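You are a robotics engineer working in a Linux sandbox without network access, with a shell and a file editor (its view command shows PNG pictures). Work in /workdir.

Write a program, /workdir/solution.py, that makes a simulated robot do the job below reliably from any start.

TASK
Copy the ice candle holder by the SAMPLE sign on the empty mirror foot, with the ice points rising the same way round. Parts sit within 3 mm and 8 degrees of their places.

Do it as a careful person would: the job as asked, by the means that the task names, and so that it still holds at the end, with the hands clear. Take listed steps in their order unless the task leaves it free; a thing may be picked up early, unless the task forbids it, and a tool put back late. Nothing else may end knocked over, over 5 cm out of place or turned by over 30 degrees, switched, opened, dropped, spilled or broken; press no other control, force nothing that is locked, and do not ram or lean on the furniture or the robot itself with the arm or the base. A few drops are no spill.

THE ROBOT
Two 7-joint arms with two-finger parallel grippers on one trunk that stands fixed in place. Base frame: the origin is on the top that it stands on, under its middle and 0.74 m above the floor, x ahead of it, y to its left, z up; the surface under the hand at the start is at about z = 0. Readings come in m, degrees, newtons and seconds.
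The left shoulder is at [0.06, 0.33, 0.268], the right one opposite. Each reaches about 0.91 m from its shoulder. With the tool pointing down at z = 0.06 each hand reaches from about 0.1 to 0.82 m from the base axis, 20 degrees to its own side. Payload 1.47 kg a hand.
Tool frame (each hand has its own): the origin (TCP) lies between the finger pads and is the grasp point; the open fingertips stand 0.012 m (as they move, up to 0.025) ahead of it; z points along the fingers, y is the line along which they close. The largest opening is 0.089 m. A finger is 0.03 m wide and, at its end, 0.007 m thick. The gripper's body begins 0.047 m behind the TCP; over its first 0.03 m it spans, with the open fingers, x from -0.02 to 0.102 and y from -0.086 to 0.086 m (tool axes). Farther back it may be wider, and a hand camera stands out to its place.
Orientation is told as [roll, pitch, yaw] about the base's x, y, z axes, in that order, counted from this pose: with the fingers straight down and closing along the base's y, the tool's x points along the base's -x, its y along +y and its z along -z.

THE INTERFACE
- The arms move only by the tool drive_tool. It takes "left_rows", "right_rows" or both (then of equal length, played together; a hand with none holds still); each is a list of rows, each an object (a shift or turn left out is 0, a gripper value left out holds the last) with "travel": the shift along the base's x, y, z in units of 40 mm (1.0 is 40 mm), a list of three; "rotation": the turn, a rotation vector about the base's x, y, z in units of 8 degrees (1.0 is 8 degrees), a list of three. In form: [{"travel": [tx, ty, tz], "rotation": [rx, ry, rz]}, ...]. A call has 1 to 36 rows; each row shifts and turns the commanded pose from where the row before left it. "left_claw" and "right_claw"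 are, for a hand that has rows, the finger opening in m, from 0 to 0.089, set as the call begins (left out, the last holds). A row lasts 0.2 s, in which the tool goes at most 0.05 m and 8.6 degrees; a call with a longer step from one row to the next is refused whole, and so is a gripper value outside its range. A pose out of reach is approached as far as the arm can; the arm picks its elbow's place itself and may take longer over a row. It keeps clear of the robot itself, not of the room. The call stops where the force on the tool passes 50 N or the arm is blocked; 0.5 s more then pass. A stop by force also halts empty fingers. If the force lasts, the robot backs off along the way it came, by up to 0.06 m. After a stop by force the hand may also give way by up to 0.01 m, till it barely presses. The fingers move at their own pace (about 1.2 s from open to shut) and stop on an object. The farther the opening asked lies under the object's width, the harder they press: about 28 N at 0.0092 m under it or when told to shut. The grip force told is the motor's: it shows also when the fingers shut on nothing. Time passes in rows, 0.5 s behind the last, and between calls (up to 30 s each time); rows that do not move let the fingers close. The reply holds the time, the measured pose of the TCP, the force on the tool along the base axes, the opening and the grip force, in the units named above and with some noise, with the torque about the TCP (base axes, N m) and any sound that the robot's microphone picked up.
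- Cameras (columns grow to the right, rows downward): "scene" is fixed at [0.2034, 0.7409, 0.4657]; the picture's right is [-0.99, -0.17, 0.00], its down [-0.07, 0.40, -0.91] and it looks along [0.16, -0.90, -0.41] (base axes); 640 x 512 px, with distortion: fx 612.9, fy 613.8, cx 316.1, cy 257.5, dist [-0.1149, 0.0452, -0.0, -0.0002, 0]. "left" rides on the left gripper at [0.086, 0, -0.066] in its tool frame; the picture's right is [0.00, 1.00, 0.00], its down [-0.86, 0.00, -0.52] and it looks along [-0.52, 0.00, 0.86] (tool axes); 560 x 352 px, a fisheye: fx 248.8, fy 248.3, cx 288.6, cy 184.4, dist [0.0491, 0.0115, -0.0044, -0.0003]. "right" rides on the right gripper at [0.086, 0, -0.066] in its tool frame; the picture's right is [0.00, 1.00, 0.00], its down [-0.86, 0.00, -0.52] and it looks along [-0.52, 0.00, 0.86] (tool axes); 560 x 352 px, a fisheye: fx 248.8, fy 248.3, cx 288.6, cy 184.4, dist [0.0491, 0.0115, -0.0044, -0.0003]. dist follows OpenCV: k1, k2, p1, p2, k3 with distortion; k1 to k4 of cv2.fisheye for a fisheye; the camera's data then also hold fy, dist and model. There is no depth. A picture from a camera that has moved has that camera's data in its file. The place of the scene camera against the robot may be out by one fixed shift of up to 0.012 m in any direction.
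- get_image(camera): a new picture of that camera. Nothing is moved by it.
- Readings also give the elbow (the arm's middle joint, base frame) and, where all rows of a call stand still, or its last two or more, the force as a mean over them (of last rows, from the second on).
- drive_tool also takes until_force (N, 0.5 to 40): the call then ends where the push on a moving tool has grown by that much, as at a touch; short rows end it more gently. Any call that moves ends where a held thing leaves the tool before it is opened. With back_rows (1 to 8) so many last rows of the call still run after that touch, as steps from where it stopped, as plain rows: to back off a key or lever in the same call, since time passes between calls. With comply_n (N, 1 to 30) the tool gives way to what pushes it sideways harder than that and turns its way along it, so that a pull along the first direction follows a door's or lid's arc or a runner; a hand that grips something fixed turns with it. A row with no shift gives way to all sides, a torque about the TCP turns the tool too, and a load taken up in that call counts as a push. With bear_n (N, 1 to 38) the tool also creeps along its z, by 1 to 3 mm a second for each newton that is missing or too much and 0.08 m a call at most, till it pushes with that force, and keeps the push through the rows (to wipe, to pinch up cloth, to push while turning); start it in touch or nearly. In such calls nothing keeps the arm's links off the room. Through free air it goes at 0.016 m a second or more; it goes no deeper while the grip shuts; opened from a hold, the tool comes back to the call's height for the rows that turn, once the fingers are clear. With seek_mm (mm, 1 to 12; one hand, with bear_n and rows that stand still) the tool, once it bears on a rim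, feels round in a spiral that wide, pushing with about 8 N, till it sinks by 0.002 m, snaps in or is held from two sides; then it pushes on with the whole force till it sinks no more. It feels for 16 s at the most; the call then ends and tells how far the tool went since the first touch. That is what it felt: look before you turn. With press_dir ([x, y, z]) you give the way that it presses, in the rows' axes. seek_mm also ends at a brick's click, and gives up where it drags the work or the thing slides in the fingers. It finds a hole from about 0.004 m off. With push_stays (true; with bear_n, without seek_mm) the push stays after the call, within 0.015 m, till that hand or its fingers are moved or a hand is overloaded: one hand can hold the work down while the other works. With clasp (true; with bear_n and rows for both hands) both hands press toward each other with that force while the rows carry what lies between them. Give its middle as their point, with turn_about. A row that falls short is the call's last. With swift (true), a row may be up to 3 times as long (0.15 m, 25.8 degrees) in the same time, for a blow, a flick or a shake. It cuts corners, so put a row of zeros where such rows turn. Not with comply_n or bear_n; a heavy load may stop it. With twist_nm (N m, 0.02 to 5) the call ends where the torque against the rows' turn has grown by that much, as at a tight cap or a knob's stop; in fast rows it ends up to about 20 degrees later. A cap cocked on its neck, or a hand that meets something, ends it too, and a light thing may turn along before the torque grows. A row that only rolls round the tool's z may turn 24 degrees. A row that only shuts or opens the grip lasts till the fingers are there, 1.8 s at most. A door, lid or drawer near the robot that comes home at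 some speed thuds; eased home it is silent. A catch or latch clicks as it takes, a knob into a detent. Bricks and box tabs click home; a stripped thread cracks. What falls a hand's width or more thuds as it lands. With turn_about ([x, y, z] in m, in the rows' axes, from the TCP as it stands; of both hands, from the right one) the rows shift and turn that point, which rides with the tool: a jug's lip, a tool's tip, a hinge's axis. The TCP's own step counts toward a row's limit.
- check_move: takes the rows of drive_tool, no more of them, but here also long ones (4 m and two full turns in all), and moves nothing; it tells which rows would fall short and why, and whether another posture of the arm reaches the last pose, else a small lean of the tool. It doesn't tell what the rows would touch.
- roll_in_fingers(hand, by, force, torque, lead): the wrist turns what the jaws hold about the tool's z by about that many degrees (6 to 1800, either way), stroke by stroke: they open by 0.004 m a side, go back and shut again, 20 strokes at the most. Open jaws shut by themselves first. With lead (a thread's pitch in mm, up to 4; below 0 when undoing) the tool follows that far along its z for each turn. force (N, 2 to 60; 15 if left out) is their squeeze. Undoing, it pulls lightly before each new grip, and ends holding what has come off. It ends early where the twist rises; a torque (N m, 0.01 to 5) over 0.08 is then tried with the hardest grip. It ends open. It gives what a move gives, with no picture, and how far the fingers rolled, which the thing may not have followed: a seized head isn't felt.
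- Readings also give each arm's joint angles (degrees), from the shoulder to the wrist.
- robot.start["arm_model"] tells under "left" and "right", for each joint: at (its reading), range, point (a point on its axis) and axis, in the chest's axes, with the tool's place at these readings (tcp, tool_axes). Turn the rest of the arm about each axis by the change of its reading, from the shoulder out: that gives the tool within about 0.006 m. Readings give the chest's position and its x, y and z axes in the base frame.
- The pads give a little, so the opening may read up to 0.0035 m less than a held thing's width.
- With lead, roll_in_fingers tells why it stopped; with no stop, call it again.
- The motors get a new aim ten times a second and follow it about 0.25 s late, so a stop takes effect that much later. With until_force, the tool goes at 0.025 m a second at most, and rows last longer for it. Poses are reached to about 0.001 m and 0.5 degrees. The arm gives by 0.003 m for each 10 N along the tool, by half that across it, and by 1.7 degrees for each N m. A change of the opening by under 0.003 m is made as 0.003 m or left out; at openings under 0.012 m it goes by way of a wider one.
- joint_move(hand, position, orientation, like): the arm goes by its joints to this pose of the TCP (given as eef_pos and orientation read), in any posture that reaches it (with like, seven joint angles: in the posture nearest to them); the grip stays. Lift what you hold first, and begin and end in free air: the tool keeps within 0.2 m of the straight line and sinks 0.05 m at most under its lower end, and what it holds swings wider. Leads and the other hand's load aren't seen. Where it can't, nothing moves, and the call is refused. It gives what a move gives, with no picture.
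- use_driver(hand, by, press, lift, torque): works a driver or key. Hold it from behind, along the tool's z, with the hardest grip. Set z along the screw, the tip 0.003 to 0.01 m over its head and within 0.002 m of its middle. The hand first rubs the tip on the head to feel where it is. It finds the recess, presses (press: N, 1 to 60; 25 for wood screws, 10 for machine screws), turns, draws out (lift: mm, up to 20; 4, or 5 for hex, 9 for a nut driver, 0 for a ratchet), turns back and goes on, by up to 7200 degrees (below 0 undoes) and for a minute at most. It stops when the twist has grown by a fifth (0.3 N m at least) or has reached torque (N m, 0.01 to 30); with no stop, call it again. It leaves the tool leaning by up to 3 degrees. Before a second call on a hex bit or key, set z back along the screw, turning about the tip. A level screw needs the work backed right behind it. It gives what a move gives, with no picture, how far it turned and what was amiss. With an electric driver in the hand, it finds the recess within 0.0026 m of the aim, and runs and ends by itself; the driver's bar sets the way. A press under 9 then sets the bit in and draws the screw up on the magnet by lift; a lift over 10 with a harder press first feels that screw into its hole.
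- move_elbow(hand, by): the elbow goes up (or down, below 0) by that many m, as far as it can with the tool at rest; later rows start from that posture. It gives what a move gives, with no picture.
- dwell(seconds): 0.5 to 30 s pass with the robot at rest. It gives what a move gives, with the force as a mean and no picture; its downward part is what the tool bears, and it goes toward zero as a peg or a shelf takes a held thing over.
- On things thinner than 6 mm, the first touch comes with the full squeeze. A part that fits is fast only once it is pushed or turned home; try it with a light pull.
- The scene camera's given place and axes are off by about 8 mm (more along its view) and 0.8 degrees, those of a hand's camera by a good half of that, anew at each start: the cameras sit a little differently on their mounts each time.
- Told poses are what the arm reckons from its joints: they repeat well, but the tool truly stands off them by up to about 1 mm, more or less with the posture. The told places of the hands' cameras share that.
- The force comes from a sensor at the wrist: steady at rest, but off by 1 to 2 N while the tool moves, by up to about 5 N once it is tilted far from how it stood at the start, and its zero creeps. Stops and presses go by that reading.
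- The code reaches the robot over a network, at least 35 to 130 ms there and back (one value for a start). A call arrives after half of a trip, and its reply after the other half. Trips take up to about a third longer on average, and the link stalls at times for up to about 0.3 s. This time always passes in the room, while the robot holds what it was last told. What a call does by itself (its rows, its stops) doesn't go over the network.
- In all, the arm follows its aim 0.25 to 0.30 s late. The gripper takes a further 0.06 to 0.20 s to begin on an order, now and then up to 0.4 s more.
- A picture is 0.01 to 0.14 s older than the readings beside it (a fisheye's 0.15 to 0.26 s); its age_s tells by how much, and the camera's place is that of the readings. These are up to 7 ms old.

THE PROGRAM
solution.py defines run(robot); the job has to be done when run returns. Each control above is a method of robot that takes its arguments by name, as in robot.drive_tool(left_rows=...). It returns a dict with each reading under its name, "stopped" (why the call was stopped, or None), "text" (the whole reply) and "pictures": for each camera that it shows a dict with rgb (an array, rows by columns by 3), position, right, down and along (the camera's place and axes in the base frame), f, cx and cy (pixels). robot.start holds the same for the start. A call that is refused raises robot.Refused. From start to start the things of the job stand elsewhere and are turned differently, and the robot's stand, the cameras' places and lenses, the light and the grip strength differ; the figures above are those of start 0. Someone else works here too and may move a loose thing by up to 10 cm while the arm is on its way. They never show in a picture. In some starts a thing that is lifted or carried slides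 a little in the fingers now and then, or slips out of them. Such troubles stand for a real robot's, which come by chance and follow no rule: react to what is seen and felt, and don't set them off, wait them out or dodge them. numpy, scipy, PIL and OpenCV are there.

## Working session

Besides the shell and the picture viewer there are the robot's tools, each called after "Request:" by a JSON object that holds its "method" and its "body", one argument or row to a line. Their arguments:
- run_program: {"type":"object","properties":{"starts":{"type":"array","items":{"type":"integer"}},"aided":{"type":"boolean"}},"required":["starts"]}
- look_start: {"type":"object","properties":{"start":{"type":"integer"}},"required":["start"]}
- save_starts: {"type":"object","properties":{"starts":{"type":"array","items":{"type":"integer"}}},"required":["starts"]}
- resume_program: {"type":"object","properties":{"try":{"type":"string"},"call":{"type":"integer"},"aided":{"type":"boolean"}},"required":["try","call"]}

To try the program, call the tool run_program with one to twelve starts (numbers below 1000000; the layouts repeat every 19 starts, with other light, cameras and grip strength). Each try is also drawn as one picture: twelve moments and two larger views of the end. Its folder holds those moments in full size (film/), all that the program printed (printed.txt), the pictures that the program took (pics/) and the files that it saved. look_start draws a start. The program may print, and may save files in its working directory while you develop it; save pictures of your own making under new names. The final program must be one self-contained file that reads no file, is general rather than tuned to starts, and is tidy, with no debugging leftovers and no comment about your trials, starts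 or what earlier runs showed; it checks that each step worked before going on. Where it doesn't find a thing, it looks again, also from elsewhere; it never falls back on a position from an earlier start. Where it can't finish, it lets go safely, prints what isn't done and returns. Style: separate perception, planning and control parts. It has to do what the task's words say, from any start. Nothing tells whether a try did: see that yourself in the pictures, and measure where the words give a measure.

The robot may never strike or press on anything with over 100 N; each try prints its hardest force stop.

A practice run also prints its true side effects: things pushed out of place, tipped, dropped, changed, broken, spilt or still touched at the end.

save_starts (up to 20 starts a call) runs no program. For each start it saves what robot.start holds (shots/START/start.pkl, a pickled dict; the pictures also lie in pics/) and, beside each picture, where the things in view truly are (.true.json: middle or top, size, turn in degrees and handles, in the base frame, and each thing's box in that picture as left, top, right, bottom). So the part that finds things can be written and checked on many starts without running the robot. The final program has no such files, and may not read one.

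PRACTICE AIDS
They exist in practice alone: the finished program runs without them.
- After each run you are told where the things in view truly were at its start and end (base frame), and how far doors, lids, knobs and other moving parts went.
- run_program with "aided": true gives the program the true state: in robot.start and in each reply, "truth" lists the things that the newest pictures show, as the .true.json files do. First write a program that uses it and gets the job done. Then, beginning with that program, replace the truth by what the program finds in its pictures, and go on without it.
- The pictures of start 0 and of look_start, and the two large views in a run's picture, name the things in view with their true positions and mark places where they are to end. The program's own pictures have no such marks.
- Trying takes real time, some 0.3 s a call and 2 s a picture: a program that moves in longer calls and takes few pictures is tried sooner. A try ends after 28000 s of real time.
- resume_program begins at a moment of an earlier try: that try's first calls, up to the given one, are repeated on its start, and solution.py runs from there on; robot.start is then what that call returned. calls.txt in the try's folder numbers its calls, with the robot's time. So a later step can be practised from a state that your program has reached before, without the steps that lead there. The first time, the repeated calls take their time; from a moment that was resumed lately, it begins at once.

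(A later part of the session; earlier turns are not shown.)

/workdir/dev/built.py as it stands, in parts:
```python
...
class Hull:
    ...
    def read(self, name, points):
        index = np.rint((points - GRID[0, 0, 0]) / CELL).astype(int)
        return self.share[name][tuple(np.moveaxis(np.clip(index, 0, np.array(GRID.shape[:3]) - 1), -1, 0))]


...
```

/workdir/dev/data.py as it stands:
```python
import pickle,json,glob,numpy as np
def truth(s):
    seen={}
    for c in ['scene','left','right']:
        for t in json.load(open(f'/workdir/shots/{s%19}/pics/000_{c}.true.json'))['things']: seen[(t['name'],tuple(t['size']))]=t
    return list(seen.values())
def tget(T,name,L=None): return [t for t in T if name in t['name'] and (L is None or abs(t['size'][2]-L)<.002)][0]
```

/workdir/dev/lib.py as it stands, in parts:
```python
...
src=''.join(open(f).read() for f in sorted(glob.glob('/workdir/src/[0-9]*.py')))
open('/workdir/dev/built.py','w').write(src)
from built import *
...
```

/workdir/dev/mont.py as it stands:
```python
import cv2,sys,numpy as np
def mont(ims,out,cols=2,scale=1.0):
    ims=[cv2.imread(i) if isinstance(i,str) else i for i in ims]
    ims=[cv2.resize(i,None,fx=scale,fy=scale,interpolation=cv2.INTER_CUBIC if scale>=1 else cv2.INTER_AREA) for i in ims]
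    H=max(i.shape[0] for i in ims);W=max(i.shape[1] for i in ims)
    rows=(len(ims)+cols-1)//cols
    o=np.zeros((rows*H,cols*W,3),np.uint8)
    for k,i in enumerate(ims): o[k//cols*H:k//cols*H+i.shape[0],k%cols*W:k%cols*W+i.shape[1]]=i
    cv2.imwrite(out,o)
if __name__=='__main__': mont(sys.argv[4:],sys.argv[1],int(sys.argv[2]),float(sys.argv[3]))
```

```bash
        return [scene.seat_pose(part) @ upright((0, 0, 0), k * 2 * np.pi / count) for k in range(count)]
    if purpose == STAND:
        return [upright(spot, yaw) for spot in spots for yaw in np.arange(12) * 30 * DEG if grasp.lowest > 0.003]
    roll = np.pi - np.arctan2(part.pose[2, 1], part.pose[2, 0])
    roll -= wrap(roll, SIXTH) * part.is_point
    return [shifted(pose, spot) @ upright((0, 0, 0), roll) for spot in spots for pose in resting_poses(part)[1:25:2]]


def plan_transfers(room, part, grasps, purpose, reaches):
    """Transfers that seat the part, stand it up or lay it elsewhere."""
    scene, spots = room.scene, room.free_spots(part.centre)
    transfers, known, used = [], {}, 0
    for grasp in grasps:
        pick = part.pose @ grasp.pose
        at_pick = {hand: reach.strain(pick, room) for hand, reach in reaches.items()}
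        drop = max(part.seat_depth + 0.002 - grasp.lowest, 0) * (purpose == SEAT)
        before = len(transfers)
        for goal in goals_for(scene, part, grasp, purpose, spots):
            place = shifted(goal @ grasp.pose, drop * Z)
            key = np.rint(place * 1000).astype(int).tobytes()
            if key not in known:
                clearance = room.clearance(place, grasp.width + RELEASE_GAP)
                fits = clearance > (0.0015 if purpose == SEAT else 0.005)
                known[key] = {hand: tightness(clearance) + 2 * (1 + place[2, 2]) + reach.strain(place, room)
                              for hand, reach in reaches.items() if fits}
            way = 2 * flat_distance(pick[:3, 3], place[:3, 3]) + 0.1 * (1 - pick[:3, 1] @ place[:3, 1])
            for hand, at_place in known[key].items():
                cost = grasp.cost + at_pick[hand] + at_place + way
                if np.isfinite(cost):
                    transfers.append(Transfer(part, hand, grasp, part.pose, goal, purpose, cost))
        used += len(transfers) > before
        if used == 90:
            break
    return transfers


def purposes_for(scene, part):
    """What is best done with a part, best first. A lying cup has no safe stand but its seat."""
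    return (SEAT, STAND) if is_upright(part) else (SEAT, STAND, LAY) if part is scene.cup else (STAND, LAY)


EOF
cat > src/40_control.py <<'EOF'
# ======================================================================================
# Control
# ======================================================================================

class Arm:
    """One arm with its gripper and its camera."""

    def __init__(self, robot, readings, hand):
        self.robot, self.readings, self.hand = robot, readings, hand
        shoulder = np.add(robot.start["chest position"], robot.start["arm_model"][hand]["point"][0])
        self.reach = Reach(shoulder, SIDE[hand])
        self.camera = Camera()
        self.rest = self.reach.tool([SIDE[hand] * 80 * DEG, 0.29, 0.3, np.pi, 0, 0, 0])
        self.aim, self.aim_readings = self.tool, 1

    def reading(self, name):
        return np.asarray(self.readings[f"{self.hand}_{name}"], float)

    @property
    def tool(self):
        turned = Rotation.from_euler("xyz", self.reading("orientation"), degrees=True)
        return pose_of(self.reading("eef_pos"), turned.as_matrix() @ TOOL_DOWN)

    @property
    def opening(self):
        return float(self.reading("grip_width"))

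    def is_at(self, pose, distance=0.002, angle=1.2 * DEG):
        error = inverse(pose) @ self.tool
        return np.linalg.norm(error[:3, 3]) < distance and np.linalg.norm(turn_vector(error[:3, :3])) < angle

    def track(self, aim, stopped):
        """Rows count from the commanded pose, round which the tool comes to rest: average the readings."""
        self.aim_readings = min(self.aim_readings + 1, 5) if self.is_at(aim) and not stopped else 1
        error = inverse(aim) @ self.tool
        self.aim = nudged(aim, np.r_[error[:3, 3], turn_vector(error[:3, :3])] / self.aim_readings, aim)

    def rows(self, waypoints, stride, sweep):
        poses = self.reach.path(self.aim, self.reading("joint angles")[6] * DEG, waypoints, stride, sweep)
        return [{"travel": ((b - a)[:3, 3] / 0.04).tolist(),
                 "rotation": (turn_vector(b[:3, :3] @ a[:3, :3].T) / (8 * DEG)).tolist()}
                for a, b in zip(poses, poses[1:])]

    def play(self, rows, opening=None, **options):
        """Play rows; returns whether they were stopped."""
        if opening is not None:
            options[f"{self.hand}_claw"] = float(np.clip(opening, 0, WIDEST))
        for first in range(0, len(rows), 36):
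            try:
                reply = self.robot.drive_tool(**{f"{self.hand}_rows": rows[first:first + 36]}, **options)
            except self.robot.Refused as refusal:
                raise Trouble(f"a move was refused ({refusal})") from None
            self.readings.update(reply)
            if reply["stopped"]:
                note("stopped", reply["stopped"][:110] * ("as much as was asked" not in reply["stopped"]), self.reading("wrist_force"), self.reading("wrist_torque"))
                return True
        return False

    def drive(self, waypoints, stride, sweep, **options):
        stopped = self.play(self.rows(waypoints, stride, sweep) + [{}] * 2, **options)
        self.track(waypoints[-1], stopped)
        return stopped

    def can_follow(self, waypoints):
        rows = self.rows(waypoints, 0.12, 35 * DEG)
        try:
            text = self.robot.check_move(**{f"{self.hand}_rows": rows})["text"]
            if "fall short" in text:
                note("check", self.hand, len(rows), text[:130])
            return "fall short" not in text
        except self.robot.Refused as refusal:
            note("check refused", str(refusal))
            return False

    def move(self, *waypoints, stride=0.045, opening=None):
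        """Go through the waypoints and come to rest; returns whether the last one was reached."""
        stopped = self.drive(waypoints, stride, 8 * DEG, opening=opening)
        if not stopped and not self.is_at(waypoints[-1]):
            stopped = self.drive(waypoints[-1:], stride, 8 * DEG)
            note("moved again", (self.tool - waypoints[-1])[:3, 3] * 1000, self.reading("joint angles"))
        return not stopped and self.is_at(waypoints[-1], 0.003, 2 * DEG)

    def go(self, *waypoints, **options):
        if not self.move(*waypoints, **options):
            raise Trouble(f"the {self.hand} arm was stopped on its way")

    def feel(self, target, stride, force):
        """Go to a pose unless the hand or its load touches something; returns whether it did."""
        return self.drive([target], stride, 2 * DEG, until_force=force)

    def set_opening(self, opening):
        self.play([{}] * 3, opening)
        for _ in range(4):
            before = self.opening
            self.play([{}])
            if abs(self.opening - before) < 0.0005:
                break

    def look(self):
        picture = self.robot.get_image(camera=self.hand)["pictures"][self.hand]
        return View(picture, self.camera, self.tool, self.opening)

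    def rise(self):
        target = raised(self.aim, self.opening)
        if not self.is_at(target, 0.003):
            self.move(target, stride=0.02)

    def park(self):
        if not self.is_at(self.rest, 0.02, 10 * DEG):
            self.rise()
            self.move(self.rest)


PECKS = [0.0011 * ring * np.array([np.cos(angle), np.sin(angle), 0])
         for ring, count in ((0, 1), (1, 5), (2, 9)) for angle in np.arange(count) * 4 * np.pi / count]


class Handling:
    """Carries out one transfer, and checks each step by sight and touch."""

    def __init__(self, arm, scene, transfer):
        self.arm, self.scene, self.transfer, self.part = arm, scene, transfer, transfer.part
        self.gripped = None

    @property
    def grasp(self):
        return self.transfer.grasp

    @property
    def holding(self):
        return self.gripped is not None and self.arm.opening > self.gripped - 0.005

    @property
    def load(self):
        return replace(self.part, pose=self.arm.aim @ inverse(self.grasp.pose))

    def perform(self):
        self.approach()
        self.take()
        self.carry()
        if self.transfer.purpose == SEAT:
            self.insert()
        else:
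            self.set_down()

    def relocate(self, views):
        self.scene.watch(views[-1])
        self.part.pose = self.transfer.origin = locate_closely(self.part, views, self.scene.others(self.part))

    def hover(self):
        """The tool's pose with the fingertips just above the part."""
        tool = self.part.pose @ self.grasp.pose
        tips = to_world(tool, fingertip_corners(self.grasp.opening))
        return shifted(tool, (self.part.surface[:, 2].max() + 0.006 - tips[:, 2].min()) * Z)

    def approach(self):
        """Bring the open hand over the part, looking at it from two sides on the way."""
        arm, way = self.arm, self.transfer.way_there()
        lookout = next((pose for pose in side_views(self.part.centre, way[-1]) if arm.can_follow([pose, *way])), way[0])
        arm.go(lookout, opening=WIDEST)
        views = [arm.look()]
        self.relocate(views)
        arm.go(self.transfer.way_there()[0], opening=self.grasp.opening)
        arm.go(self.hover(), stride=0.02)
        self.relocate(views + [arm.look()])
        if Room(self.scene, self.part).clearance(shifted(self.part.pose @ self.grasp.pose, 0.002 * Z), self.grasp.opening) < -0.001:
            raise Trouble(f"there is no room for the fingers at the {self.part.name}")

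    def take(self):
        arm, tool = self.arm, self.part.pose @ self.grasp.pose
        arm.go(self.hover(), stride=0.01)
        if arm.feel(tool, 0.004, 4) and not arm.is_at(tool, 0.004, 2 * DEG):
            raise Trouble(f"the fingers met something at the {self.part.name}")
        held = inverse(arm.tool) @ self.part.pose
        self.grasp.pose = inverse(pose_of(held[:3, 3] * [1, 0, 1], self.grasp.pose[:3, :3].T))
        arm.set_opening(self.grasp.width - 0.011)
        note("grip", arm.opening, self.grasp.width, (arm.tool - tool)[:3, 3] * 1000, arm.reading("wrist_force"))
        if not -0.0045 < arm.opening - self.grasp.width < 0.004:
            arm.set_opening(self.grasp.opening)
            raise Trouble(f"the fingers did not close on the {self.part.name}")
        self.gripped, self.part.pose = arm.opening, None

    def bring(self, *waypoints, stride):
        """Move with the part and make sure that it came along."""
        arrived = self.arm.move(*waypoints, stride=stride)
        if not self.holding:
            raise Trouble(f"the {self.part.name} slipped out of the fingers")
        if not arrived:
            raise Trouble(f"the arm was stopped with the {self.part.name}")

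    def look_at_load(self):
        view = self.arm.look()
        held = locate_in_hand(self.part, inverse(self.grasp.pose), view)
        view.held = (self.part.name, held)
        self.grasp.pose = inverse(held)
        return view

    def over_goal(self, height):
        return shifted(self.transfer.goal @ self.grasp.pose, height * Z)

    def carry(self):
        self.bring(self.transfer.lifted(self.transfer.origin), stride=0.015)
        self.bring(self.transfer.lifted(self.transfer.goal), stride=0.03)

    def close_in(self, heights):
        """Come down over the goal, measuring both the part in the fingers and its seat at each height."""
        on_foot = inverse(self.scene.foot.pose) @ self.transfer.goal
        for height in heights:
            view = self.look_at_load()
            self.scene.watch(view)
            if self.transfer.purpose == SEAT:
                self.scene.follow_foot([view], [self.load])
                self.transfer.goal = self.scene.foot.pose @ on_foot
            self.bring(self.over_goal(height), stride=0.02)

    def lower(self, offset, force):
        """Lower the part till it touches; returns how far it then is above its goal."""
        self.arm.feel(shifted(self.over_goal(-0.003), offset), 0.001, force)
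        if not self.holding:
            raise Trouble(f"the {self.part.name} slipped out of the fingers")
        note("down", (self.arm.tool - self.over_goal(0))[:3, 3] * 1000)
        return (self.arm.tool - self.over_goal(0))[2, 3]

    def insert(self):
        """Feel the part into its seat; where it lands on the rim, try a little beside."""
        depth = self.part.seat_depth
        self.close_in((depth + 0.012, depth + 0.003))
        for offset in PECKS:
            if offset.any():
                self.bring(shifted(self.arm.aim, 0.003 * Z), shifted(self.over_goal(depth + 0.003), offset), stride=0.005)
            height = self.lower(offset, 4)
            if 0.003 < height < depth + 0.002:
                height = self.lower(offset, 7)
            if height < depth / 2:
                break
        else:
            raise Trouble(f"the {self.part.name} does not go into its seat")
        self.part.seated = True
        view = self.let_go()
        self.scene.follow_foot([view])
        self.scene.shows_seated(self.part, [view])

    def set_down(self):
        self.close_in((0.02, 0.004))
        if self.lower(np.zeros(3), 3) > 0.006:
            raise Trouble(f"the {self.part.name} met something on its way down")
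        self.scene.watch(self.let_go())

    def let_go(self):
        self.arm.set_opening(self.arm.opening + RELEASE_GAP)
        self.gripped, self.part.pose = None, self.transfer.goal
        self.arm.rise()
        return self.arm.look()


EOF
cat > src/50_job.py <<'EOF'
# ======================================================================================
# The job
# ======================================================================================

MOST_ATTEMPTS = 6
MOST_SURVEYS = 8


class Job:
    def __init__(self, robot):
        readings = dict(robot.start)
        self.arms = {hand: Arm(robot, readings, hand) for hand in HANDS}
        self.reaches = {hand: arm.reach for hand, arm in self.arms.items()}
        self.scene = scene = Scene([np.zeros(3)] + [reach.column for reach in self.reaches.values()])
        # The two tallest points come last, as they would be in the way of the hand.
        self.order = (*scene.points[:4], scene.cup, scene.light, *scene.points[4:])
        self.hand, self.surveys, self.attempts = "left", 0, Counter()

    def take_turn(self, hand):
        self.arms[OTHER[hand]].park()
        self.hand = hand
        return self.arms[hand]

    def survey(self):
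        self.surveys += 1
        views = []
        for hand in (self.hand, OTHER[self.hand]):
            arm, own = self.take_turn(hand), []
            arm.rise()
            for pose in survey_poses(SIDE[hand], self.surveys - 1):
                arm.move(pose, opening=WIDEST)
                own.append(arm.look())
            arm.camera.learn_tints(own)
            views += own
        self.scene.update(views)
        for part in self.scene.parts + [self.scene.foot]: note("found", part)

    def first_reachable(self, transfers, way):
        """The cheapest transfer whose way the arm can follow; after a miss, unlike ones come first."""
        options, misses = [(transfer, transfer.likeness()) for transfer in transfers], Counter()
        for _ in range(min(len(options), 40)):
            costs = [transfer.cost + 0.15 * (transfer.hand != self.hand) + 0.5 * misses[keys[0]] + 0.5 * misses[keys[1]]
                     for transfer, keys in options]
            transfer, keys = options.pop(np.argmin(costs))
            if self.take_turn(transfer.hand).can_follow(way(transfer)):
                return transfer
            misses.update(keys)
        return None

    def choose(self, part):
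        """A transfer that brings the part nearer to its seat, or else one that takes a neighbour away."""
        scene = self.scene
        neighbours = [other for other in scene.parts if other is not part and other.pose is not None
                      and not other.seated and flat_distance(other.centre, part.centre) < 0.13]
        for thing in [part] + sorted(neighbours, key=lambda other: flat_distance(other.centre, part.centre)):
            room = Room(scene, thing)
            grasps = find_grasps(thing, room)
            for purpose in purposes_for(scene, thing):
                if purpose != SEAT or thing is part:
                    transfers = plan_transfers(room, thing, grasps, purpose, self.reaches)
                    transfer = self.first_reachable(transfers, lambda each: each.way_there() + each.way_on())
                    note("plan", thing.name, purpose, len(transfers), transfer)
                    if transfer:
                        return transfer
        raise Trouble(f"neither hand can take the {part.name}")

    def put_aside(self, handling):
        """Free the hand: set its load down on a free spot, or else where it came from."""
        arm, load, room = handling.arm, handling.load, Room(self.scene, handling.part)
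        transfers = plan_transfers(room, load, [handling.grasp], STAND, {arm.hand: arm.reach})
        back = replace(handling.transfer, origin=load.pose, goal=handling.transfer.origin, purpose=STAND)
        handling.transfer = self.first_reachable(transfers, Transfer.way_on) or back
        note("aside", handling.transfer)
        try:
            handling.carry()
            handling.bring(handling.over_goal(0.03), stride=0.02)
            handling.lower(np.zeros(3), 3)
        except Trouble as trouble:
            print(f"Setback: {trouble}.")
        handling.let_go()

    def advance(self, part):
        self.attempts[part] += 1
        if part.pose is None:
            raise Trouble(f"the {part.name} is not in sight")
        transfer = self.choose(part)
        handling = Handling(self.arms[transfer.hand], self.scene, transfer)
        try:
            handling.perform()
        except Trouble as trouble:
            note("TROUBLE", str(trouble))
            if handling.holding:
                self.put_aside(handling)
            raise

    def next_part(self):
        scene = self.scene
        return next((part for part in self.order if not part.seated and self.attempts[part] < MOST_ATTEMPTS
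                     and (part is not scene.light or scene.cup.seated)), None)

    def inspect(self):
        """Look at the holder from three sides."""
        arm, scene, views = self.take_turn(self.hand), self.scene, []
        bearing = arm.reach.coordinates(pose_of(scene.foot.centre, TOOL_DOWN))[0]
        for winding in (60, 180, 300):
            arm.move(tool_pose([*scene.foot.centre[:2], 0.165], bearing + winding * DEG) @ pose_of(0.02 * X), opening=WIDEST)
            views.append(arm.look())
        scene.follow_foot(views)
        return [part for part in scene.parts if not scene.shows_seated(part, views)]

    def build(self):
        stale = True
        while not stale or self.surveys < MOST_SURVEYS:
            try:
                if stale:
                    self.survey()
                    stale = False
                part = self.next_part()
                if part is None:
                    print("not seated:", [part.name for part in self.inspect()])
                    break
                self.advance(part)
            except Trouble as trouble:
                print(f"Setback: {trouble}.")
                stale = True
        self.arms[self.hand].park()


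def run(robot):
    Job(robot).build()
EOF
python3 - <<'EOF'
f='/workdir/dev/debug_tail.py'; s=open(f).read()
s=s.replace("w = v.waypoints();","w = v.way_there() + v.way_on();").replace("final {v.final}","{v.purpose}").replace('f"{v.part.name} {v.hand}','f"{v.hand}')
s=s.replace('''f"{v.name} at {_fmt(v.centre*1000)} tilt''','''f"{v.name[:9]} at {_fmt(v.centre*1000)} tilt''')
open(f,'w').write(s)
EOF
cat > dev/t8.py <<'EOF'
from lib import *
np.set_printoptions(suppress=True,linewidth=200,precision=1)
reaches={h:Reach([0.06,0.33*SIDE[h],0.268],SIDE[h]) for h in HANDS}
d=lambda p: f"{p[:3,3]*1000} yaw {split_turn(p)[0]/DEG:.0f} lean {split_turn(p)[1][:2]/DEG}"
for s in sys.argv[1:]:
    views,old=pickle.load(open(f'/tmp/sv{s}.pkl','rb'))
    sc=Scene(COLS); t=time.time(); sc.update(views); print('== start',s,time.time()-t)
    for v in views:
        try: sc.watch(v)
        except Trouble as e: print('watch',e)
    for p in (*sc.points[:4],sc.cup,sc.light,*sc.points[4:]):
        for _ in range(3):
            t=time.time(); room=Room(sc,p); gr=find_grasps(p,room)
            for pu in purposes_for(sc,p):
                T=plan_transfers(room,p,gr,pu,reaches)
                if T: break
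            if not T: print(p.name,'NONE'); break
            b=min(T,key=lambda t:t.cost); print(p.name[:9],pu,len(gr),len(T),'%.1fs'%(time.time()-t),b.hand,'%.2f'%b.cost,'%.3f'%b.grasp.opening,d(b.origin@b.grasp.pose),'->',d(b.goal@b.grasp.pose))
            p.pose=b.goal; p.seated=pu==SEAT
            if p.seated: break
EOF
sh dev/mk.sh; cd dev; (python3 t8.py 0 > /tmp/o1 2>&1 & python3 t8.py 9 > /tmp/o2 2>&1; wait); cat /tmp/o1 /tmp/o2
```

```text
== start 0 10.87964153289795
42 mm cle seat 24 276 0.7s left 2.04 0.038 [266.7 192.8  55. ] yaw 129 lean [0. 0.] -> [313.   46.8  60.2] yaw 115 lean [-0.  0.]
54 mm tea seat 86 800 0.6s right 1.64 0.038 [226.2 236.   58.5] yaw 167 lean [0. 0.] -> [356.6  66.9  68.2] yaw 175 lean [0. 0.]
66 mm cle seat 70 696 0.5s left 1.52 0.038 [ 230.  -142.8   70.9] yaw -144 lean [0. 0.] -> [395.8  39.2  80.2] yaw -125 lean [0. 0.]
78 mm tea stand 145 576 2.9s left 6.22 0.041 [174.3 130.3  30.7] yaw 16 lean [ -1.9 -18.9] -> [402.2 313.7  38.5] yaw 60 lean [ 0. 70.]
78 mm tea seat 109 1002 0.4s left 1.29 0.038 [392. 296.  77.] yaw 150 lean [0. 0.] -> [391.4  -8.5  87.2] yaw 175 lean [0. 0.]
candle cu seat 71 1422 0.3s right 1.83 0.063 [ 468.5 -132.1   80.1] yaw 170 lean [0. 0.] -> [352.2  19.1  90.5] yaw 175 lean [0. 0.]
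tea light seat 140 1152 0.4s right 3.82 0.056 [ 418.3 -246.7   41.8] yaw -133 lean [0. 0.] -> [352.2  19.1 102.3] yaw -125 lean [0. 0.]
90 mm cle seat 114 662 0.4s right 2.21 0.038 [ 273.1 -224.4   92.1] yaw 150 lean [  0. -15.] -> [351.5 -36.6  97.7] yaw 115 lean [ -0. -15.]
102 mm te seat 123 1008 0.3s right 1.01 0.038 [276.2 -99.3 105.5] yaw -37 lean [0. 0.] -> [308.6  -1.  111.2] yaw -65 lean [ 0. -0.]
Traceback (most recent call last):
  File "/workdir/dev/t8.py", line 3, in <module>
    reaches={h:Reach([0.06,0.33*SIDE[h],0.268],SIDE[h]) for h in HANDS}
                                                                 ^^^^^
NameError: name 'HANDS' is not defined
```

```bash
cd /workdir; python3 - <<'EOF'
f='dev/lib.py'; s=open(f).read()
s=s.replace("open('/workdir/dev/built.py','w').write(src)","if open('/workdir/dev/built.py').read()!=src: open('/workdir/dev/built.py','w').write(src)")
open(f,'w').write(s)
EOF
cat > dev/mk.sh <<'EOF'
cd /workdir; cat src/[0-9]*.py > dev/built.py; cat src/[0-9]*.py dev/debug_tail.py $1 > solution.py; python3 -c "import solution"
EOF
cat > dev/p.sh <<'EOF'
# usage: p.sh RUN [grep pattern]
grep -v '^$' /workdir/runs/$1/printed.txt | grep -E "${2:-.}" | sed 's/ ice point//; s/true tilt/tt/' | cut -c1-${3:-200}
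EOF
sh dev/mk.sh
```

```text
(no output)
```

Request:
{"method": "run_program", "body": {
  "starts": [0,1],
  "aided": true
}}

```text
start 0: the program ran to its end; ended at 566 s after 353 calls; force stops 7, the hardest at 69 N; side effects: none; picture: runs/007_start0/film.png
truly, at the start (base frame, m): empty mirror foot middle [0.352, 0.019, 0.02], turned -95.0 degrees; stemmed candle cup middle [0.468, -0.132, 0.039], turned -71.0 degrees; purple tea light middle [0.417, -0.246, 0.028], turned 95.0 degrees; clear ice point middle [0.267, 0.192, 0.033], turned -95.0 degrees; teal ice point middle [0.225, 0.235, 0.035], turned -48.0 degrees; clear ice point middle [0.23, -0.143, 0.041], turned 133.0 degrees; teal ice point middle [0.166, 0.127, 0.01], turned 82.0 degrees; clear ice point middle [0.265, -0.219, 0.057], turned -95.0 degrees; teal ice point middle [0.276, -0.1, 0.063], turned -95.0 degrees; finished ice candle holder middle [0.457, 0.175, 0.064], turned -95.0 degrees; sample sign middle [0.345, 0.216, 0.022], turned -95.0 degrees; left ice rack middle [0.267, 0.192, 0.016], turned -95.0 degrees; blue project board middle [0.362, 0.018, 0.004], turned -95.0 degrees; goblet stand middle [0.39, -0.12, 0.018], turned -95.0 degrees; right ice rack middle [0.271, -0.159, 0.016], turned -95.0 degrees
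truly, at the end (base frame, m): empty mirror foot middle [0.352, 0.019, 0.02], turned -95.0 degrees; stemmed candle cup middle [0.352, 0.02, 0.05], turned -108.0 degrees; purple tea light middle [0.353, 0.02, 0.09], turned 92.0 degrees; clear ice point middle [0.313, 0.047, 0.04], turned -96.0 degrees; teal ice point middle [0.357, 0.067, 0.046], turned -35.0 degrees; clear ice point middle [0.396, 0.04, 0.052], turned 145.0 degrees; teal ice point middle [0.392, -0.009, 0.058], turned -95.0 degrees; clear ice point middle [0.349, -0.029, 0.064], turned -155.0 degrees; teal ice point middle [0.309, -0.001, 0.07], turned -95.0 degrees; red tape gun middle [0.162, 0.699, 0.029], turned 10.0 degrees
truly, parts that move: brown carton right bottom flap turns from 90 (shut) to 0 (open) degrees: -0 at the start, -0 to -0 on the way, -0 at the end; brown carton back bottom flap turns from 90 (shut) to 0 (open) degrees: 0 at the start, 0 to 0 on the way, 0 at the end; brown carton back wall turns from 90 (shut) to 0 (open) degrees: 178 at the start, 178 to 178 on the way, 178 at the end
102 mm teal ice point seat 996 right seat cost 1.00 open 0.038 len 0.022 pick [276.9 -99.4 105.7] yaw -61 lean [0.00 0.00] place [309.1 -1.5 111.7] yaw -66 lean [0.00 -0.00]
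  519 v73 close 0.9622 0.6489 102 mm te at [276.7 -99.6 63.7] tilt 0.0 | err [0.69 0.43 0.68] true tilt 0 yawerr -1 up [0.00 -0.00 1.00]
  522 v74 close 0.8459 0.644 102 mm te at [276.9 -99.4 63.8] tilt 0.0 | err [0.88 0.63 0.81] true tilt 0 yawerr -1 up [-0.00 0.00 1.00]
  529 v74 grip 0.0199 0.02 [0.42 0.47 -0.40] [0.30 0.20 -0.50]
  533 v75 in hand [-0.40 -0.18 -0.24] [0.27 -0.29 0.03] 0.6087 0.6087 0.0199 102 mm te at [309.0 -1.7 189.4] tilt 0.5 | err [0.04 -0.67 1.4] true tilt 1 yawerr 0
  533 v75 foot [-0.14 0.31 -0.31] 0.233 0.5873
  535 v76 in hand [0.21 -0.06 -0.32] [0.30 0.11 0.01] 0.6601 0.6601 0.0199 102 mm te at [309.2 -1.2 91.6] tilt 0.3 | err [0.18 -0.16 1.6] true tilt 1 yawerr -0
  535 v76 foot [0.21 0.26 -0.13] 0.09859 0.6154
  540 v76 stopped  [0.10 0.10 -0.30] [-0.07 0.07 0.02]
  540 v76 down [0.31 0.32 1.5]
  544 v77 foot [0.28 -0.18 0.10] -0.4289 0.7001
  544 v77 seated? 102 mm te at [309.4 -1.0 69.4] tilt 0.0 | err [0.40 -0.04 -0.62] true tilt 0 yawerr -1 0.6906 0.9947 0.4678 [0.87]
  558 v80 foot [-0.62 -0.00 -0.89] 0.2747 0.6752
  558 v80 seated? 42 mm cle at [313.4 46.5 38.5] tilt 0.0 | err [0.43 -0.47 -1.5] true tilt 0 yawerr 1 0.4006 2.198 0.8428 [0.41]
  558 v80 seated? 54 mm tea at [357.1 66.5 44.5] tilt 0.0 | err [0.09 -0.53 -1.5] true tilt 0 yawerr -0 0.5047 1.334 0.4477 [0.81]
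  558 v80 seated? 66 mm cle at [396.2 38.6 50.5] tilt 0.0 | err [0.19 -1.4 -1.5] true tilt 0 yawerr -0 0.4799 2.36 0.7443 [0.53]
  558 v80 seated? 78 mm tea at [391.6 -9.1 56.5] tilt 0.0 | err [-0.36 -0.15 -1.5] true tilt 0 yawerr -0 0.5319 2.145 0.7945 [0.74]
  558 v80 seated? 90 mm cle at [348.0 -29.1 62.5] tilt 0.0 | err [-1.0 -0.09 -1.5] true tilt 0 yawerr -0 0.4484 2.083 0.05546 [0.53]
  558 v80 seated? 102 mm te at [308.9 -1.3 68.5] tilt 0.0 | err [-0.13 -0.26 -1.5] true tilt 0 yawerr -0 0.4854 1.982 0.5819 [0.73]
  558 v80 seated? candle cu at [352.5 18.7 49.0] tilt 0.0 | err [0.53 -1.3 -1.0] true tilt 0 0.5223 0.33 1.036 [0.09]
  558 v80 seated? tea light at [352.5 18.7 88.0] tilt 0.0 | err [-0.47 -1.3 -2.0] true tilt 0 0.625 2.796 0.6355 [0.28]
not seated: []
  566 v80 stopped stopped in row 32 (right hand): the force on the tool passed its limit at 60 N (the readings are from after th [1.4 0.60 -1.1] [-0.06 0.17 0.00]






























real 614 s, 81 pictures

start 1: the program ran to its end; ended at 470 s after 287 calls; force stops 0; side effects: none; picture: runs/007_start1/film.png
truly, at the start (base frame, m): empty mirror foot middle [0.362, -0.04, 0.02], turned -91.0 degrees; stemmed candle cup middle [0.506, -0.217, 0.039], turned -167.0 degrees; purple tea light middle [0.361, -0.304, 0.028], turned -178.0 degrees; clear ice point middle [0.176, 0.2, 0.021], turned -152.0 degrees; teal ice point middle [0.297, 0.304, 0.01], turned -69.0 degrees; clear ice point middle [0.219, -0.204, 0.041], turned 56.0 degrees; teal ice point middle [0.163, 0.088, 0.039], turned 132.0 degrees; clear ice point middle [0.294, -0.285, 0.057], turned -91.0 degrees; teal ice point middle [0.295, -0.165, 0.063], turned -91.0 degrees; goblet stand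 middle [0.41, -0.176, 0.018], turned -91.0 degrees; finished ice candle holder middle [0.454, 0.124, 0.064], turned -91.0 degrees; sample sign middle [0.339, 0.155, 0.022], turned -91.0 degrees; right ice rack middle [0.295, -0.225, 0.016], turned -91.0 degrees; left ice rack middle [0.264, 0.126, 0.016], turned -91.0 degrees; blue project board middle [0.372, -0.041, 0.004], turned -91.0 degrees
truly, at the end (base frame, m): empty mirror foot middle [0.362, -0.04, 0.02], turned -91.0 degrees; stemmed candle cup middle [0.362, -0.041, 0.05], turned 161.0 degrees; purple tea light middle [0.363, -0.04, 0.09], turned 179.0 degrees; clear ice point middle [0.32, -0.016, 0.04], turned 90.0 degrees; teal ice point middle [0.362, 0.008, 0.046], turned -90.0 degrees; clear ice point middle [0.404, -0.017, 0.052], turned 90.0 degrees; teal ice point middle [0.403, -0.065, 0.058], turned 150.0 degrees; clear ice point middle [0.362, -0.088, 0.064], turned -91.0 degrees; teal ice point middle [0.32, -0.064, 0.07], turned -92.0 degrees
truly, parts that move: brown carton right wall turns from 90 (shut) to 0 (open) degrees: 2 at the start, 2 to 2 on the way, 2 at the end; brown carton right bottom flap turns from 90 (shut) to 0 (open) degrees: -0 at the start, -0 to -0 on the way, -0 at the end; brown carton back wall turns from 90 (shut) to 0 (open) degrees: 178 at the start, 178 to 178 on the way, 178 at the end; brown carton right top flap turns from 90 (shut) to 0 (open) degrees: -0 at the start, -0 to -0 on the way, -0 at the end; brown carton back bottom flap turns from 90 (shut) to 0 (open) degrees: 0 at the start, 0 to 0 on the way, 0 at the end; brown carton back top flap turns from 90 (shut) to 0 (open) degrees: 0 at the start, 0 to 0 on the way, 0 at the end
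 tilt 0 yawerr 0 0.3064 1.848 0.6334 [0.15]
  414 v67 plan 102 mm teal ice point seat 996 right seat cost 0.93 open 0.038 len 0.022 pick [295.5 -164.4 106.3] yaw -61 lean [0.00 0.00] place [320.6 -63.9 112.4] yaw -61 lean [-0.00 -0.00]
  420 v68 close 0.9431 0.5756 102 mm te at [296.2 -164.5 64.3] tilt 0.0 | err [1.2 0.51 1.3] true tilt 0 yawerr 1 up [-0.00 0.00 1.0]
  423 v69 close 0.9396 0.6051 102 mm te at [296.1 -164.6 64.2] tilt 0.0 | err [1.1 0.40 1.2] true tilt 0 yawerr 1 up [-0.00 -0.00 1.00]
  430 v69 grip 0.0199 0.02 [-0.06 0.10 -0.06] [-0.30 0.10 -0.10]
  435 v70 in hand [-0.50 -0.16 -0.63] [0.18 -0.32 0.02] 0.6817 0.6817 0.0199 102 mm te at [320.4 -63.6 188.9] tilt 0.2 | err [0.40 0.43 1.9] true tilt 1 yawerr 0
  435 v70 foot [-0.76 0.07 -0.43] 0.08663 0.6401
  437 v71 in hand [0.11 0.05 -0.04] [0.08 0.06 0.01] 0.7011 0.7011 0.0199 102 mm te at [319.8 -63.2 92.2] tilt 0.3 | err [-0.19 0.85 2.2] true tilt 1 yawerr 0
  437 v71 foot [0.11 -0.00 -0.36] -0.6977 0.5758
  440 v71 stopped  [-0.50 -0.30 -0.60] [-0.05 -0.06 0.01]
  440 v71 down [0.72 -0.06 9.0]
  444 v71 stopped  [0.00 0.00 0.60] [0.00 -0.12 -0.01]
  444 v71 down [0.22 -0.06 1.8]
  448 v72 foot [0.08 -0.15 -0.43] -0.4064 0.6621
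  448 v72 seated? 102 mm te at [319.6 -63.2 69.2] tilt 0.0 | err [-0.38 0.81 -0.78] true tilt 0 yawerr 0 0.7076 0.8305 0.5158 [0.88]
  462 v75 foot [0.16 0.31 0.24] 0.9923 0.7058
  462 v75 seated? 42 mm cle at [320.7 -15.6 39.5] tilt 0.0 | err [0.75 0.39 -0.55] true tilt 0 yawerr -1 0.3731 1.299 0.502 [0.37]
  462 v75 seated? 54 mm tea at [362.6 7.9 45.5] tilt 0.0 | err [0.59 -0.10 -0.55] true tilt 0 yawerr -1 0.4941 1.28 0.6099 [0.84]
  462 v75 seated? 66 mm cle at [403.9 -16.6 51.5] tilt 0.0 | err [-0.12 0.42 -0.55] true tilt 0 yawerr -1 0.4883 1.766 0.8603 [0.48]
  462 v75 seated? 78 mm tea at [403.3 -64.6 57.5] tilt 0.0 | err [0.32 0.42 -0.55] true tilt 0 yawerr -1 0.6054 1.403 0.2003 [0.77]
  462 v75 seated? 90 mm cle at [361.5 -88.1 63.5] tilt 0.0 | err [-0.53 -0.09 -0.55] true tilt 0 yawerr 0 0.5095 1.618 0.2248 [0.52]
  462 v75 seated? 102 mm te at [320.2 -63.6 69.5] tilt 0.0 | err [0.19 0.39 -0.55] true tilt 0 yawerr 1 0.5869 1.334 0.3032 [0.80]
  462 v75 seated? candle cu at [362.0 -40.1 50.0] tilt 0.0 | err [0.03 0.91 -0.05] true tilt 0 0.5447 0.6295 0.1682 [0.11]
  462 v75 seated? tea light at [362.0 -40.1 89.0] tilt 0.0 | err [-0.97 -0.09 -1.0] true tilt 0 0.6633 2.686 0.5028 [0.29]
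not seated: []






























real 440 s, 76 pictures
```

```bash
cd /workdir; sh dev/p.sh 007_start0 "limit|again|check|plan|Setback|down|blocked" 190; sh dev/p.sh 007_start1 "limit|again|check|plan|Setback|down|blocked" 190
```

```text
    7 v-1 stopped stopped in row 33 (right hand): the force on the tool passed its limit at 65 N (the readings are from after th [3.4 1.8 0.30] [-0.11 0.31 0.01]
   30 v6 moved again [-0.60 -0.30 0.10] [-30.2 -49.4 -24.0 141.8 -26.5 82.9 13.6]
   52 v13 plan 42 mm clear seat 276 right seat cost 2.15 open 0.038 len 0.013 pick [267.2 192.7 54.7] yaw -175 lean [0.00 0.00] place [313.2 46.7 60.2] yaw 175 lean [0.00 0.00]
   89 v17 down [-0.18 0.15 1.3]
   94 v18 check right 8 right hand would fall short: row 5 (row 5: the arm would meet the other arm; short by 0.004 m and 0.0 degrees; another posture of 
   94 v18 check right 9 right hand would fall short: row 3, 4, 5, 6 (row 3: the arm would meet the other arm; short by 0.009 m and 3.0 degrees; another po
   94 v18 check right 8 right hand would fall short: row 2, 5 (row 2: the arm would meet the other arm; short by 0.005 m and 1.0 degrees; another posture 
   94 v18 check right 10 right hand would fall short: row 3, 4, 5, 6 (row 3: the arm would meet the other arm; short by 0.009 m and 3.0 degrees; another po
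  100 v18 stopped stopped in row 24 (right hand): the force on the tool passed its limit at 56 N (the readings are from after th [0.20 0.30 0.80] [-0.01 0.01 0.01]
  100 v18 plan 54 mm teal seat 788 left seat cost 2.38 open 0.038 len 0.017 pick [232.9 229.9 57.5] yaw 138 lean [-0.00 -15.0] place [365.6 65.6 67.7] yaw 175 lean [0.00 -15.0]
  126 v22 down [0.08 -0.23 8.7]
  128 v22 down [0.08 0.07 1.2]
  135 v23 stopped stopped in row 3 (right hand): the force on the tool passed its limit at 58 N (the readings are from after the [0.60 -0.10 0.10] [0.05 0.06 0.00]
  135 v23 plan 66 mm clear seat 684 left seat cost 1.48 open 0.038 len 0.022 pick [230.1 -143.0 65.9] yaw 96 lean [0.00 0.00] place [396.8 39.1 76.1] yaw 115 lean [-0.00 0.00]
  160 v27 down [0.10 -0.31 2.3]
  169 v28 stopped stopped in row 4 (right hand): the force on the tool passed its limit at 58 N (the readings are from after the [0.20 0.40 0.40] [-0.04 0.01 0.01]
  169 v28 plan 78 mm teal stand 412 left stand cost 6.44 open 0.041 len 0.023 pick [174.6 128.4 31.4] yaw 15 lean [3.8 -19.1] place [512.0 305.2 38.5] yaw 90 lean [0.00 70.0]
  195 v32 down [-0.38 -0.10 1.8]
  203 v33 moved again [-0.20 0.10 0.10] [-51.7 -44.5 -10.3 143.9 -15.0 77.5 11.7]
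  204 v33 stopped stopped in row 3 (right hand): the force on the tool passed its limit at 69 N (the readings are from after the [-0.80 0.10 -0.50] [0.02 -0.08 -0.01]
  204 v33 plan 78 mm teal seat 1008 left seat cost 1.42 open 0.038 len 0.022 pick [512.0 284.0 77.0] yaw 180 lean [0.00 0.00] place [392.1 -9.1 88.6] yaw 175 lean [0.00 0.00]
  229 v37 down [-0.77 0.36 9.2]
  233 v37 down [-0.37 0.16 2.3]
  243 v38 plan candle cup seat 1404 right seat cost 1.83 open 0.063 len 0.013 pick [468.4 -132.3 79.8] yaw 172 lean [0.00 0.00] place [353.1 19.1 91.4] yaw 174 lean [0.00 0.00]
  248 v38 moved again [0.34 -0.13 0.09] [-6.4 -10.3 27.7 140.7 6.5 48.7 24.5]
  268 v42 down [0.05 0.63 10.9]
  270 v42 down [0.25 0.53 10.9]
  273 v42 down [1.1 -0.87 10.9]
  275 v42 down [1.7 0.13 11.0]
  279 v42 down [-2.0 -0.07 9.8]
  280 v42 down [-2.0 0.13 9.8]
  284 v42 down [1.5 -1.2 10.8]
  285 v42 down [1.4 -0.97 10.8]
  289 v42 down [-0.15 1.0 10.8]
  291 v42 down [0.05 1.4 10.8]
  294 v42 down [-0.45 -1.1 10.7]
  296 v42 down [-0.85 -0.97 10.7]
  300 v42 down [2.2 -0.37 10.8]
  301 v42 down [2.4 -0.17 10.8]
  305 v42 down [0.25 2.7 10.9]
  306 v42 down [0.15 2.7 10.9]
  310 v42 down [-2.8 -0.17 8.8]
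  312 v42 down [-2.8 0.23 8.8]
  316 v42 down [-0.45 -1.5 10.9]
  317 v42 down [-0.35 -1.8 10.9]
  321 v42 down [1.6 -1.3 10.8]
  323 v42 down [1.9 -0.87 10.8]
  326 v42 down [1.6 0.93 10.8]
  328 v42 down [1.9 1.1 10.7]
  332 v42 down [-1.5 1.7 10.8]
  333 v42 down [-1.4 1.9 10.8]
  337 v42 down [-2.9 -0.37 8.1]
  339 v42 down [-2.8 -0.37 7.8]
  343 v42 down [1.8 -2.9 10.7]
  344 v42 down [0.95 -3.1 10.7]
  359 v42 down [0.43 0.34 -1.6]
Setback: the candle cup does not go into its seat.
  386 v50 stopped stopped in row 11 (right hand): the force on the tool passed its limit at 52 N (the readings are from after th [0.20 0.20 -0.40] [-0.01 0.04 0.00]
  395 v50 moved again [0.44 -0.49 0.21] [-56.8 94.2 120.8 138.3 -53.3 109.1 -71.7]
  420 v57 plan candle cup seat 1368 right seat cost 1.77 open 0.063 len 0.013 pick [359.9 -205.6 79.7] yaw -137 lean [0.00 0.00] place [353.0 19.0 90.4] yaw 175 lean [0.00 0.00]
  446 v61 down [0.11 -0.49 2.1]
  450 v62 plan tea light seat 1152 right seat cost 3.82 open 0.056 len 0.009 pick [418.3 -247.0 41.9] yaw -122 lean [0.00 0.00] place [353.0 18.9 102.9] yaw -125 lean [0.00 0.00]
  477 v66 down [0.43 0.47 0.72]
  481 v67 plan 90 mm clear seat 672 right seat cost 2.26 open 0.038 len 0.022 pick [274.1 -220.1 92.1] yaw 178 lean [-0.00 -15.0] place [352.2 -36.7 98.3] yaw 115 lean [-0.00 -15.0]
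  505 v71 down [-0.36 -0.32 8.3]
  508 v71 down [0.04 -0.02 0.70]
  513 v72 plan 102 mm teal seat 996 right seat cost 1.00 open 0.038 len 0.022 pick [276.9 -99.4 105.7] yaw -61 lean [0.00 0.00] place [309.1 -1.5 111.7] yaw -66 lean [0.00 -0.00]
  540 v76 down [0.31 0.32 1.5]
  566 v80 stopped stopped in row 32 (right hand): the force on the tool passed its limit at 60 N (the readings are from after th [1.4 0.60 -1.1] [-0.06 0.17 0.00]
   51 v13 check right 15 right hand would fall short: row 7, 8, 9, 10 (row 7: the arm would meet the other arm; short by 0.02 m and 2.0 degrees; another po
   51 v13 check right 15 right hand would fall short: row 7, 8, 9, 10 (row 7: the arm would meet the other arm; short by 0.016 m and 1.0 degrees; another p
   51 v13 check right 15 right hand would fall short: row 7, 8, 9, 10 (row 7: the arm would meet the other arm; short by 0.022 m and 4.0 degrees; another p
   51 v13 check right 16 right hand would fall short: row 7, 8, 9, 10, 11 (row 7: the arm would meet the other arm; short by 0.02 m and 2.0 degrees; anothe
   51 v13 check right 19 right hand would fall short: row 7, 8, 9, 10, 11 (row 7: the arm would meet the other arm; short by 0.016 m and 1.0 degrees; anoth
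   51 v13 check right 15 right hand would fall short: row 7, 8, 9, 10 (row 7: the arm would meet the other arm; short by 0.022 m and 4.0 degrees; another p
   51 v13 check right 15 right hand would fall short: row 7, 8, 9, 10 (row 7: the arm would meet the other arm; short by 0.02 m and 2.0 degrees; another po
   51 v13 check right 21 right hand would fall short: row 8, 9, 10, 11, 12, 13, 14, 15, 16, 17, 18, 19, 20, 21 (row 8: the arm would meet the other arm; sh
   51 v13 check right 15 right hand would fall short: row 7, 8, 9, 10 (row 7: the arm would meet the other arm; short by 0.016 m and 1.0 degrees; another p
   51 v13 plan 42 mm clear seat 242 right seat cost 4.48 open 0.038 len 0.013 pick [180.8 194.1 42.1] yaw 128 lean [-0.00 -15.0] place [311.8 -15.1 58.4] yaw -1 lean [-0.00 -15.0]
   51 v13 check right 9 right hand would fall short: row 7, 8 (row 7: the arm would meet the other arm; short by 0.07 m and 2.0 degrees; another posture o
   51 v13 check right 9 right hand would fall short: row 7, 8 (row 7: the arm would meet the other arm; short by 0.049 m and 1.0 degrees; another posture 
   95 v17 down [0.72 0.09 1.3]
  110 v18 plan 54 mm teal stand 708 left stand cost 3.54 open 0.041 len 0.019 pick [297.2 312.6 31.6] yaw -81 lean [-2.2 -29.8] place [500.0 256.6 42.5] yaw 90 lean [0.00 60.0]
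  141 v22 down [0.16 -0.03 1.5]
  146 v23 plan 54 mm teal seat 784 left seat cost 1.28 open 0.038 len 0.022 pick [500.0 236.0 53.0] yaw 180 lean [0.00 0.00] place [361.5 8.8 64.3] yaw 179 lean [0.00 0.00]
  174 v27 down [-0.42 -0.10 0.89]
  178 v28 plan 66 mm clear seat 858 left seat cost 1.43 open 0.038 len 0.022 pick [219.2 -203.9 66.1] yaw 144 lean [0.00 0.00] place [403.8 -16.7 76.4] yaw 119 lean [-0.00 0.00]
  181 v28 stopped stopped in row 9 (left hand): the arm was blocked (arm near the other arm); the commanded pose is now the meas [-2.0 -1.0 -0.40] [0.11 -0.17 0.00]
Setback: the left arm was stopped on its way.
  187 v28 moved again [0.34 0.41 -0.19] [99.9 -57.2 -59.3 142.8 -32.2 81.2 -96.3]
  241 v42 plan 66 mm clear seat 830 left seat cost 1.43 open 0.038 len 0.022 pick [219.1 -204.1 66.0] yaw 162 lean [0.00 0.00] place [403.5 -16.2 75.1] yaw 179 lean [0.00 0.00]
  274 v46 down [0.42 -0.50 1.2]
  278 v47 plan 78 mm teal seat 1028 left seat cost 1.31 open 0.038 len 0.022 pick [162.1 88.7 69.1] yaw 105 lean [0.00 0.00] place [403.4 -64.0 88.1] yaw 119 lean [0.00 0.00]
  304 v51 down [0.22 -0.33 7.4]
  308 v51 down [0.02 -0.13 -0.10]
  313 v51 moved again [-0.80 0.40 -0.05] [72.3 15.4 -25.1 110.4 7.5 56.3 -16.5]
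  320 v52 plan candle cup seat 1440 right seat cost 1.85 open 0.063 len 0.013 pick [506.3 -217.0 79.8] yaw -149 lean [0.00 0.00] place [362.2 -39.9 91.6] yaw 179 lean [0.00 0.00]
  347 v56 down [0.62 -0.23 2.2]
  351 v57 plan tea light seat 576 right seat cost 3.74 open 0.056 len 0.009 pick [361.7 -304.2 42.1] yaw 153 lean [0.00 0.00] place [361.9 -40.1 103.1] yaw 149 lean [0.00 0.00]
  378 v61 down [0.04 0.26 1.2]
  382 v62 plan 90 mm clear seat 672 right seat cost 2.19 open 0.038 len 0.022 pick [298.1 -292.9 91.9] yaw 118 lean [0.00 -15.0] place [365.9 -95.7 98.9] yaw 119 lean [0.00 -15.0]
  407 v66 down [-0.31 0.22 7.9]
  410 v66 down [-0.11 -0.18 0.58]
  414 v67 plan 102 mm teal seat 996 right seat cost 0.93 open 0.038 len 0.022 pick [295.5 -164.4 106.3] yaw -61 lean [0.00 0.00] place [320.6 -63.9 112.4] yaw -61 lean [-0.00 -0.00]
  440 v71 down [0.72 -0.06 9.0]
  444 v71 down [0.22 -0.06 1.8]
```

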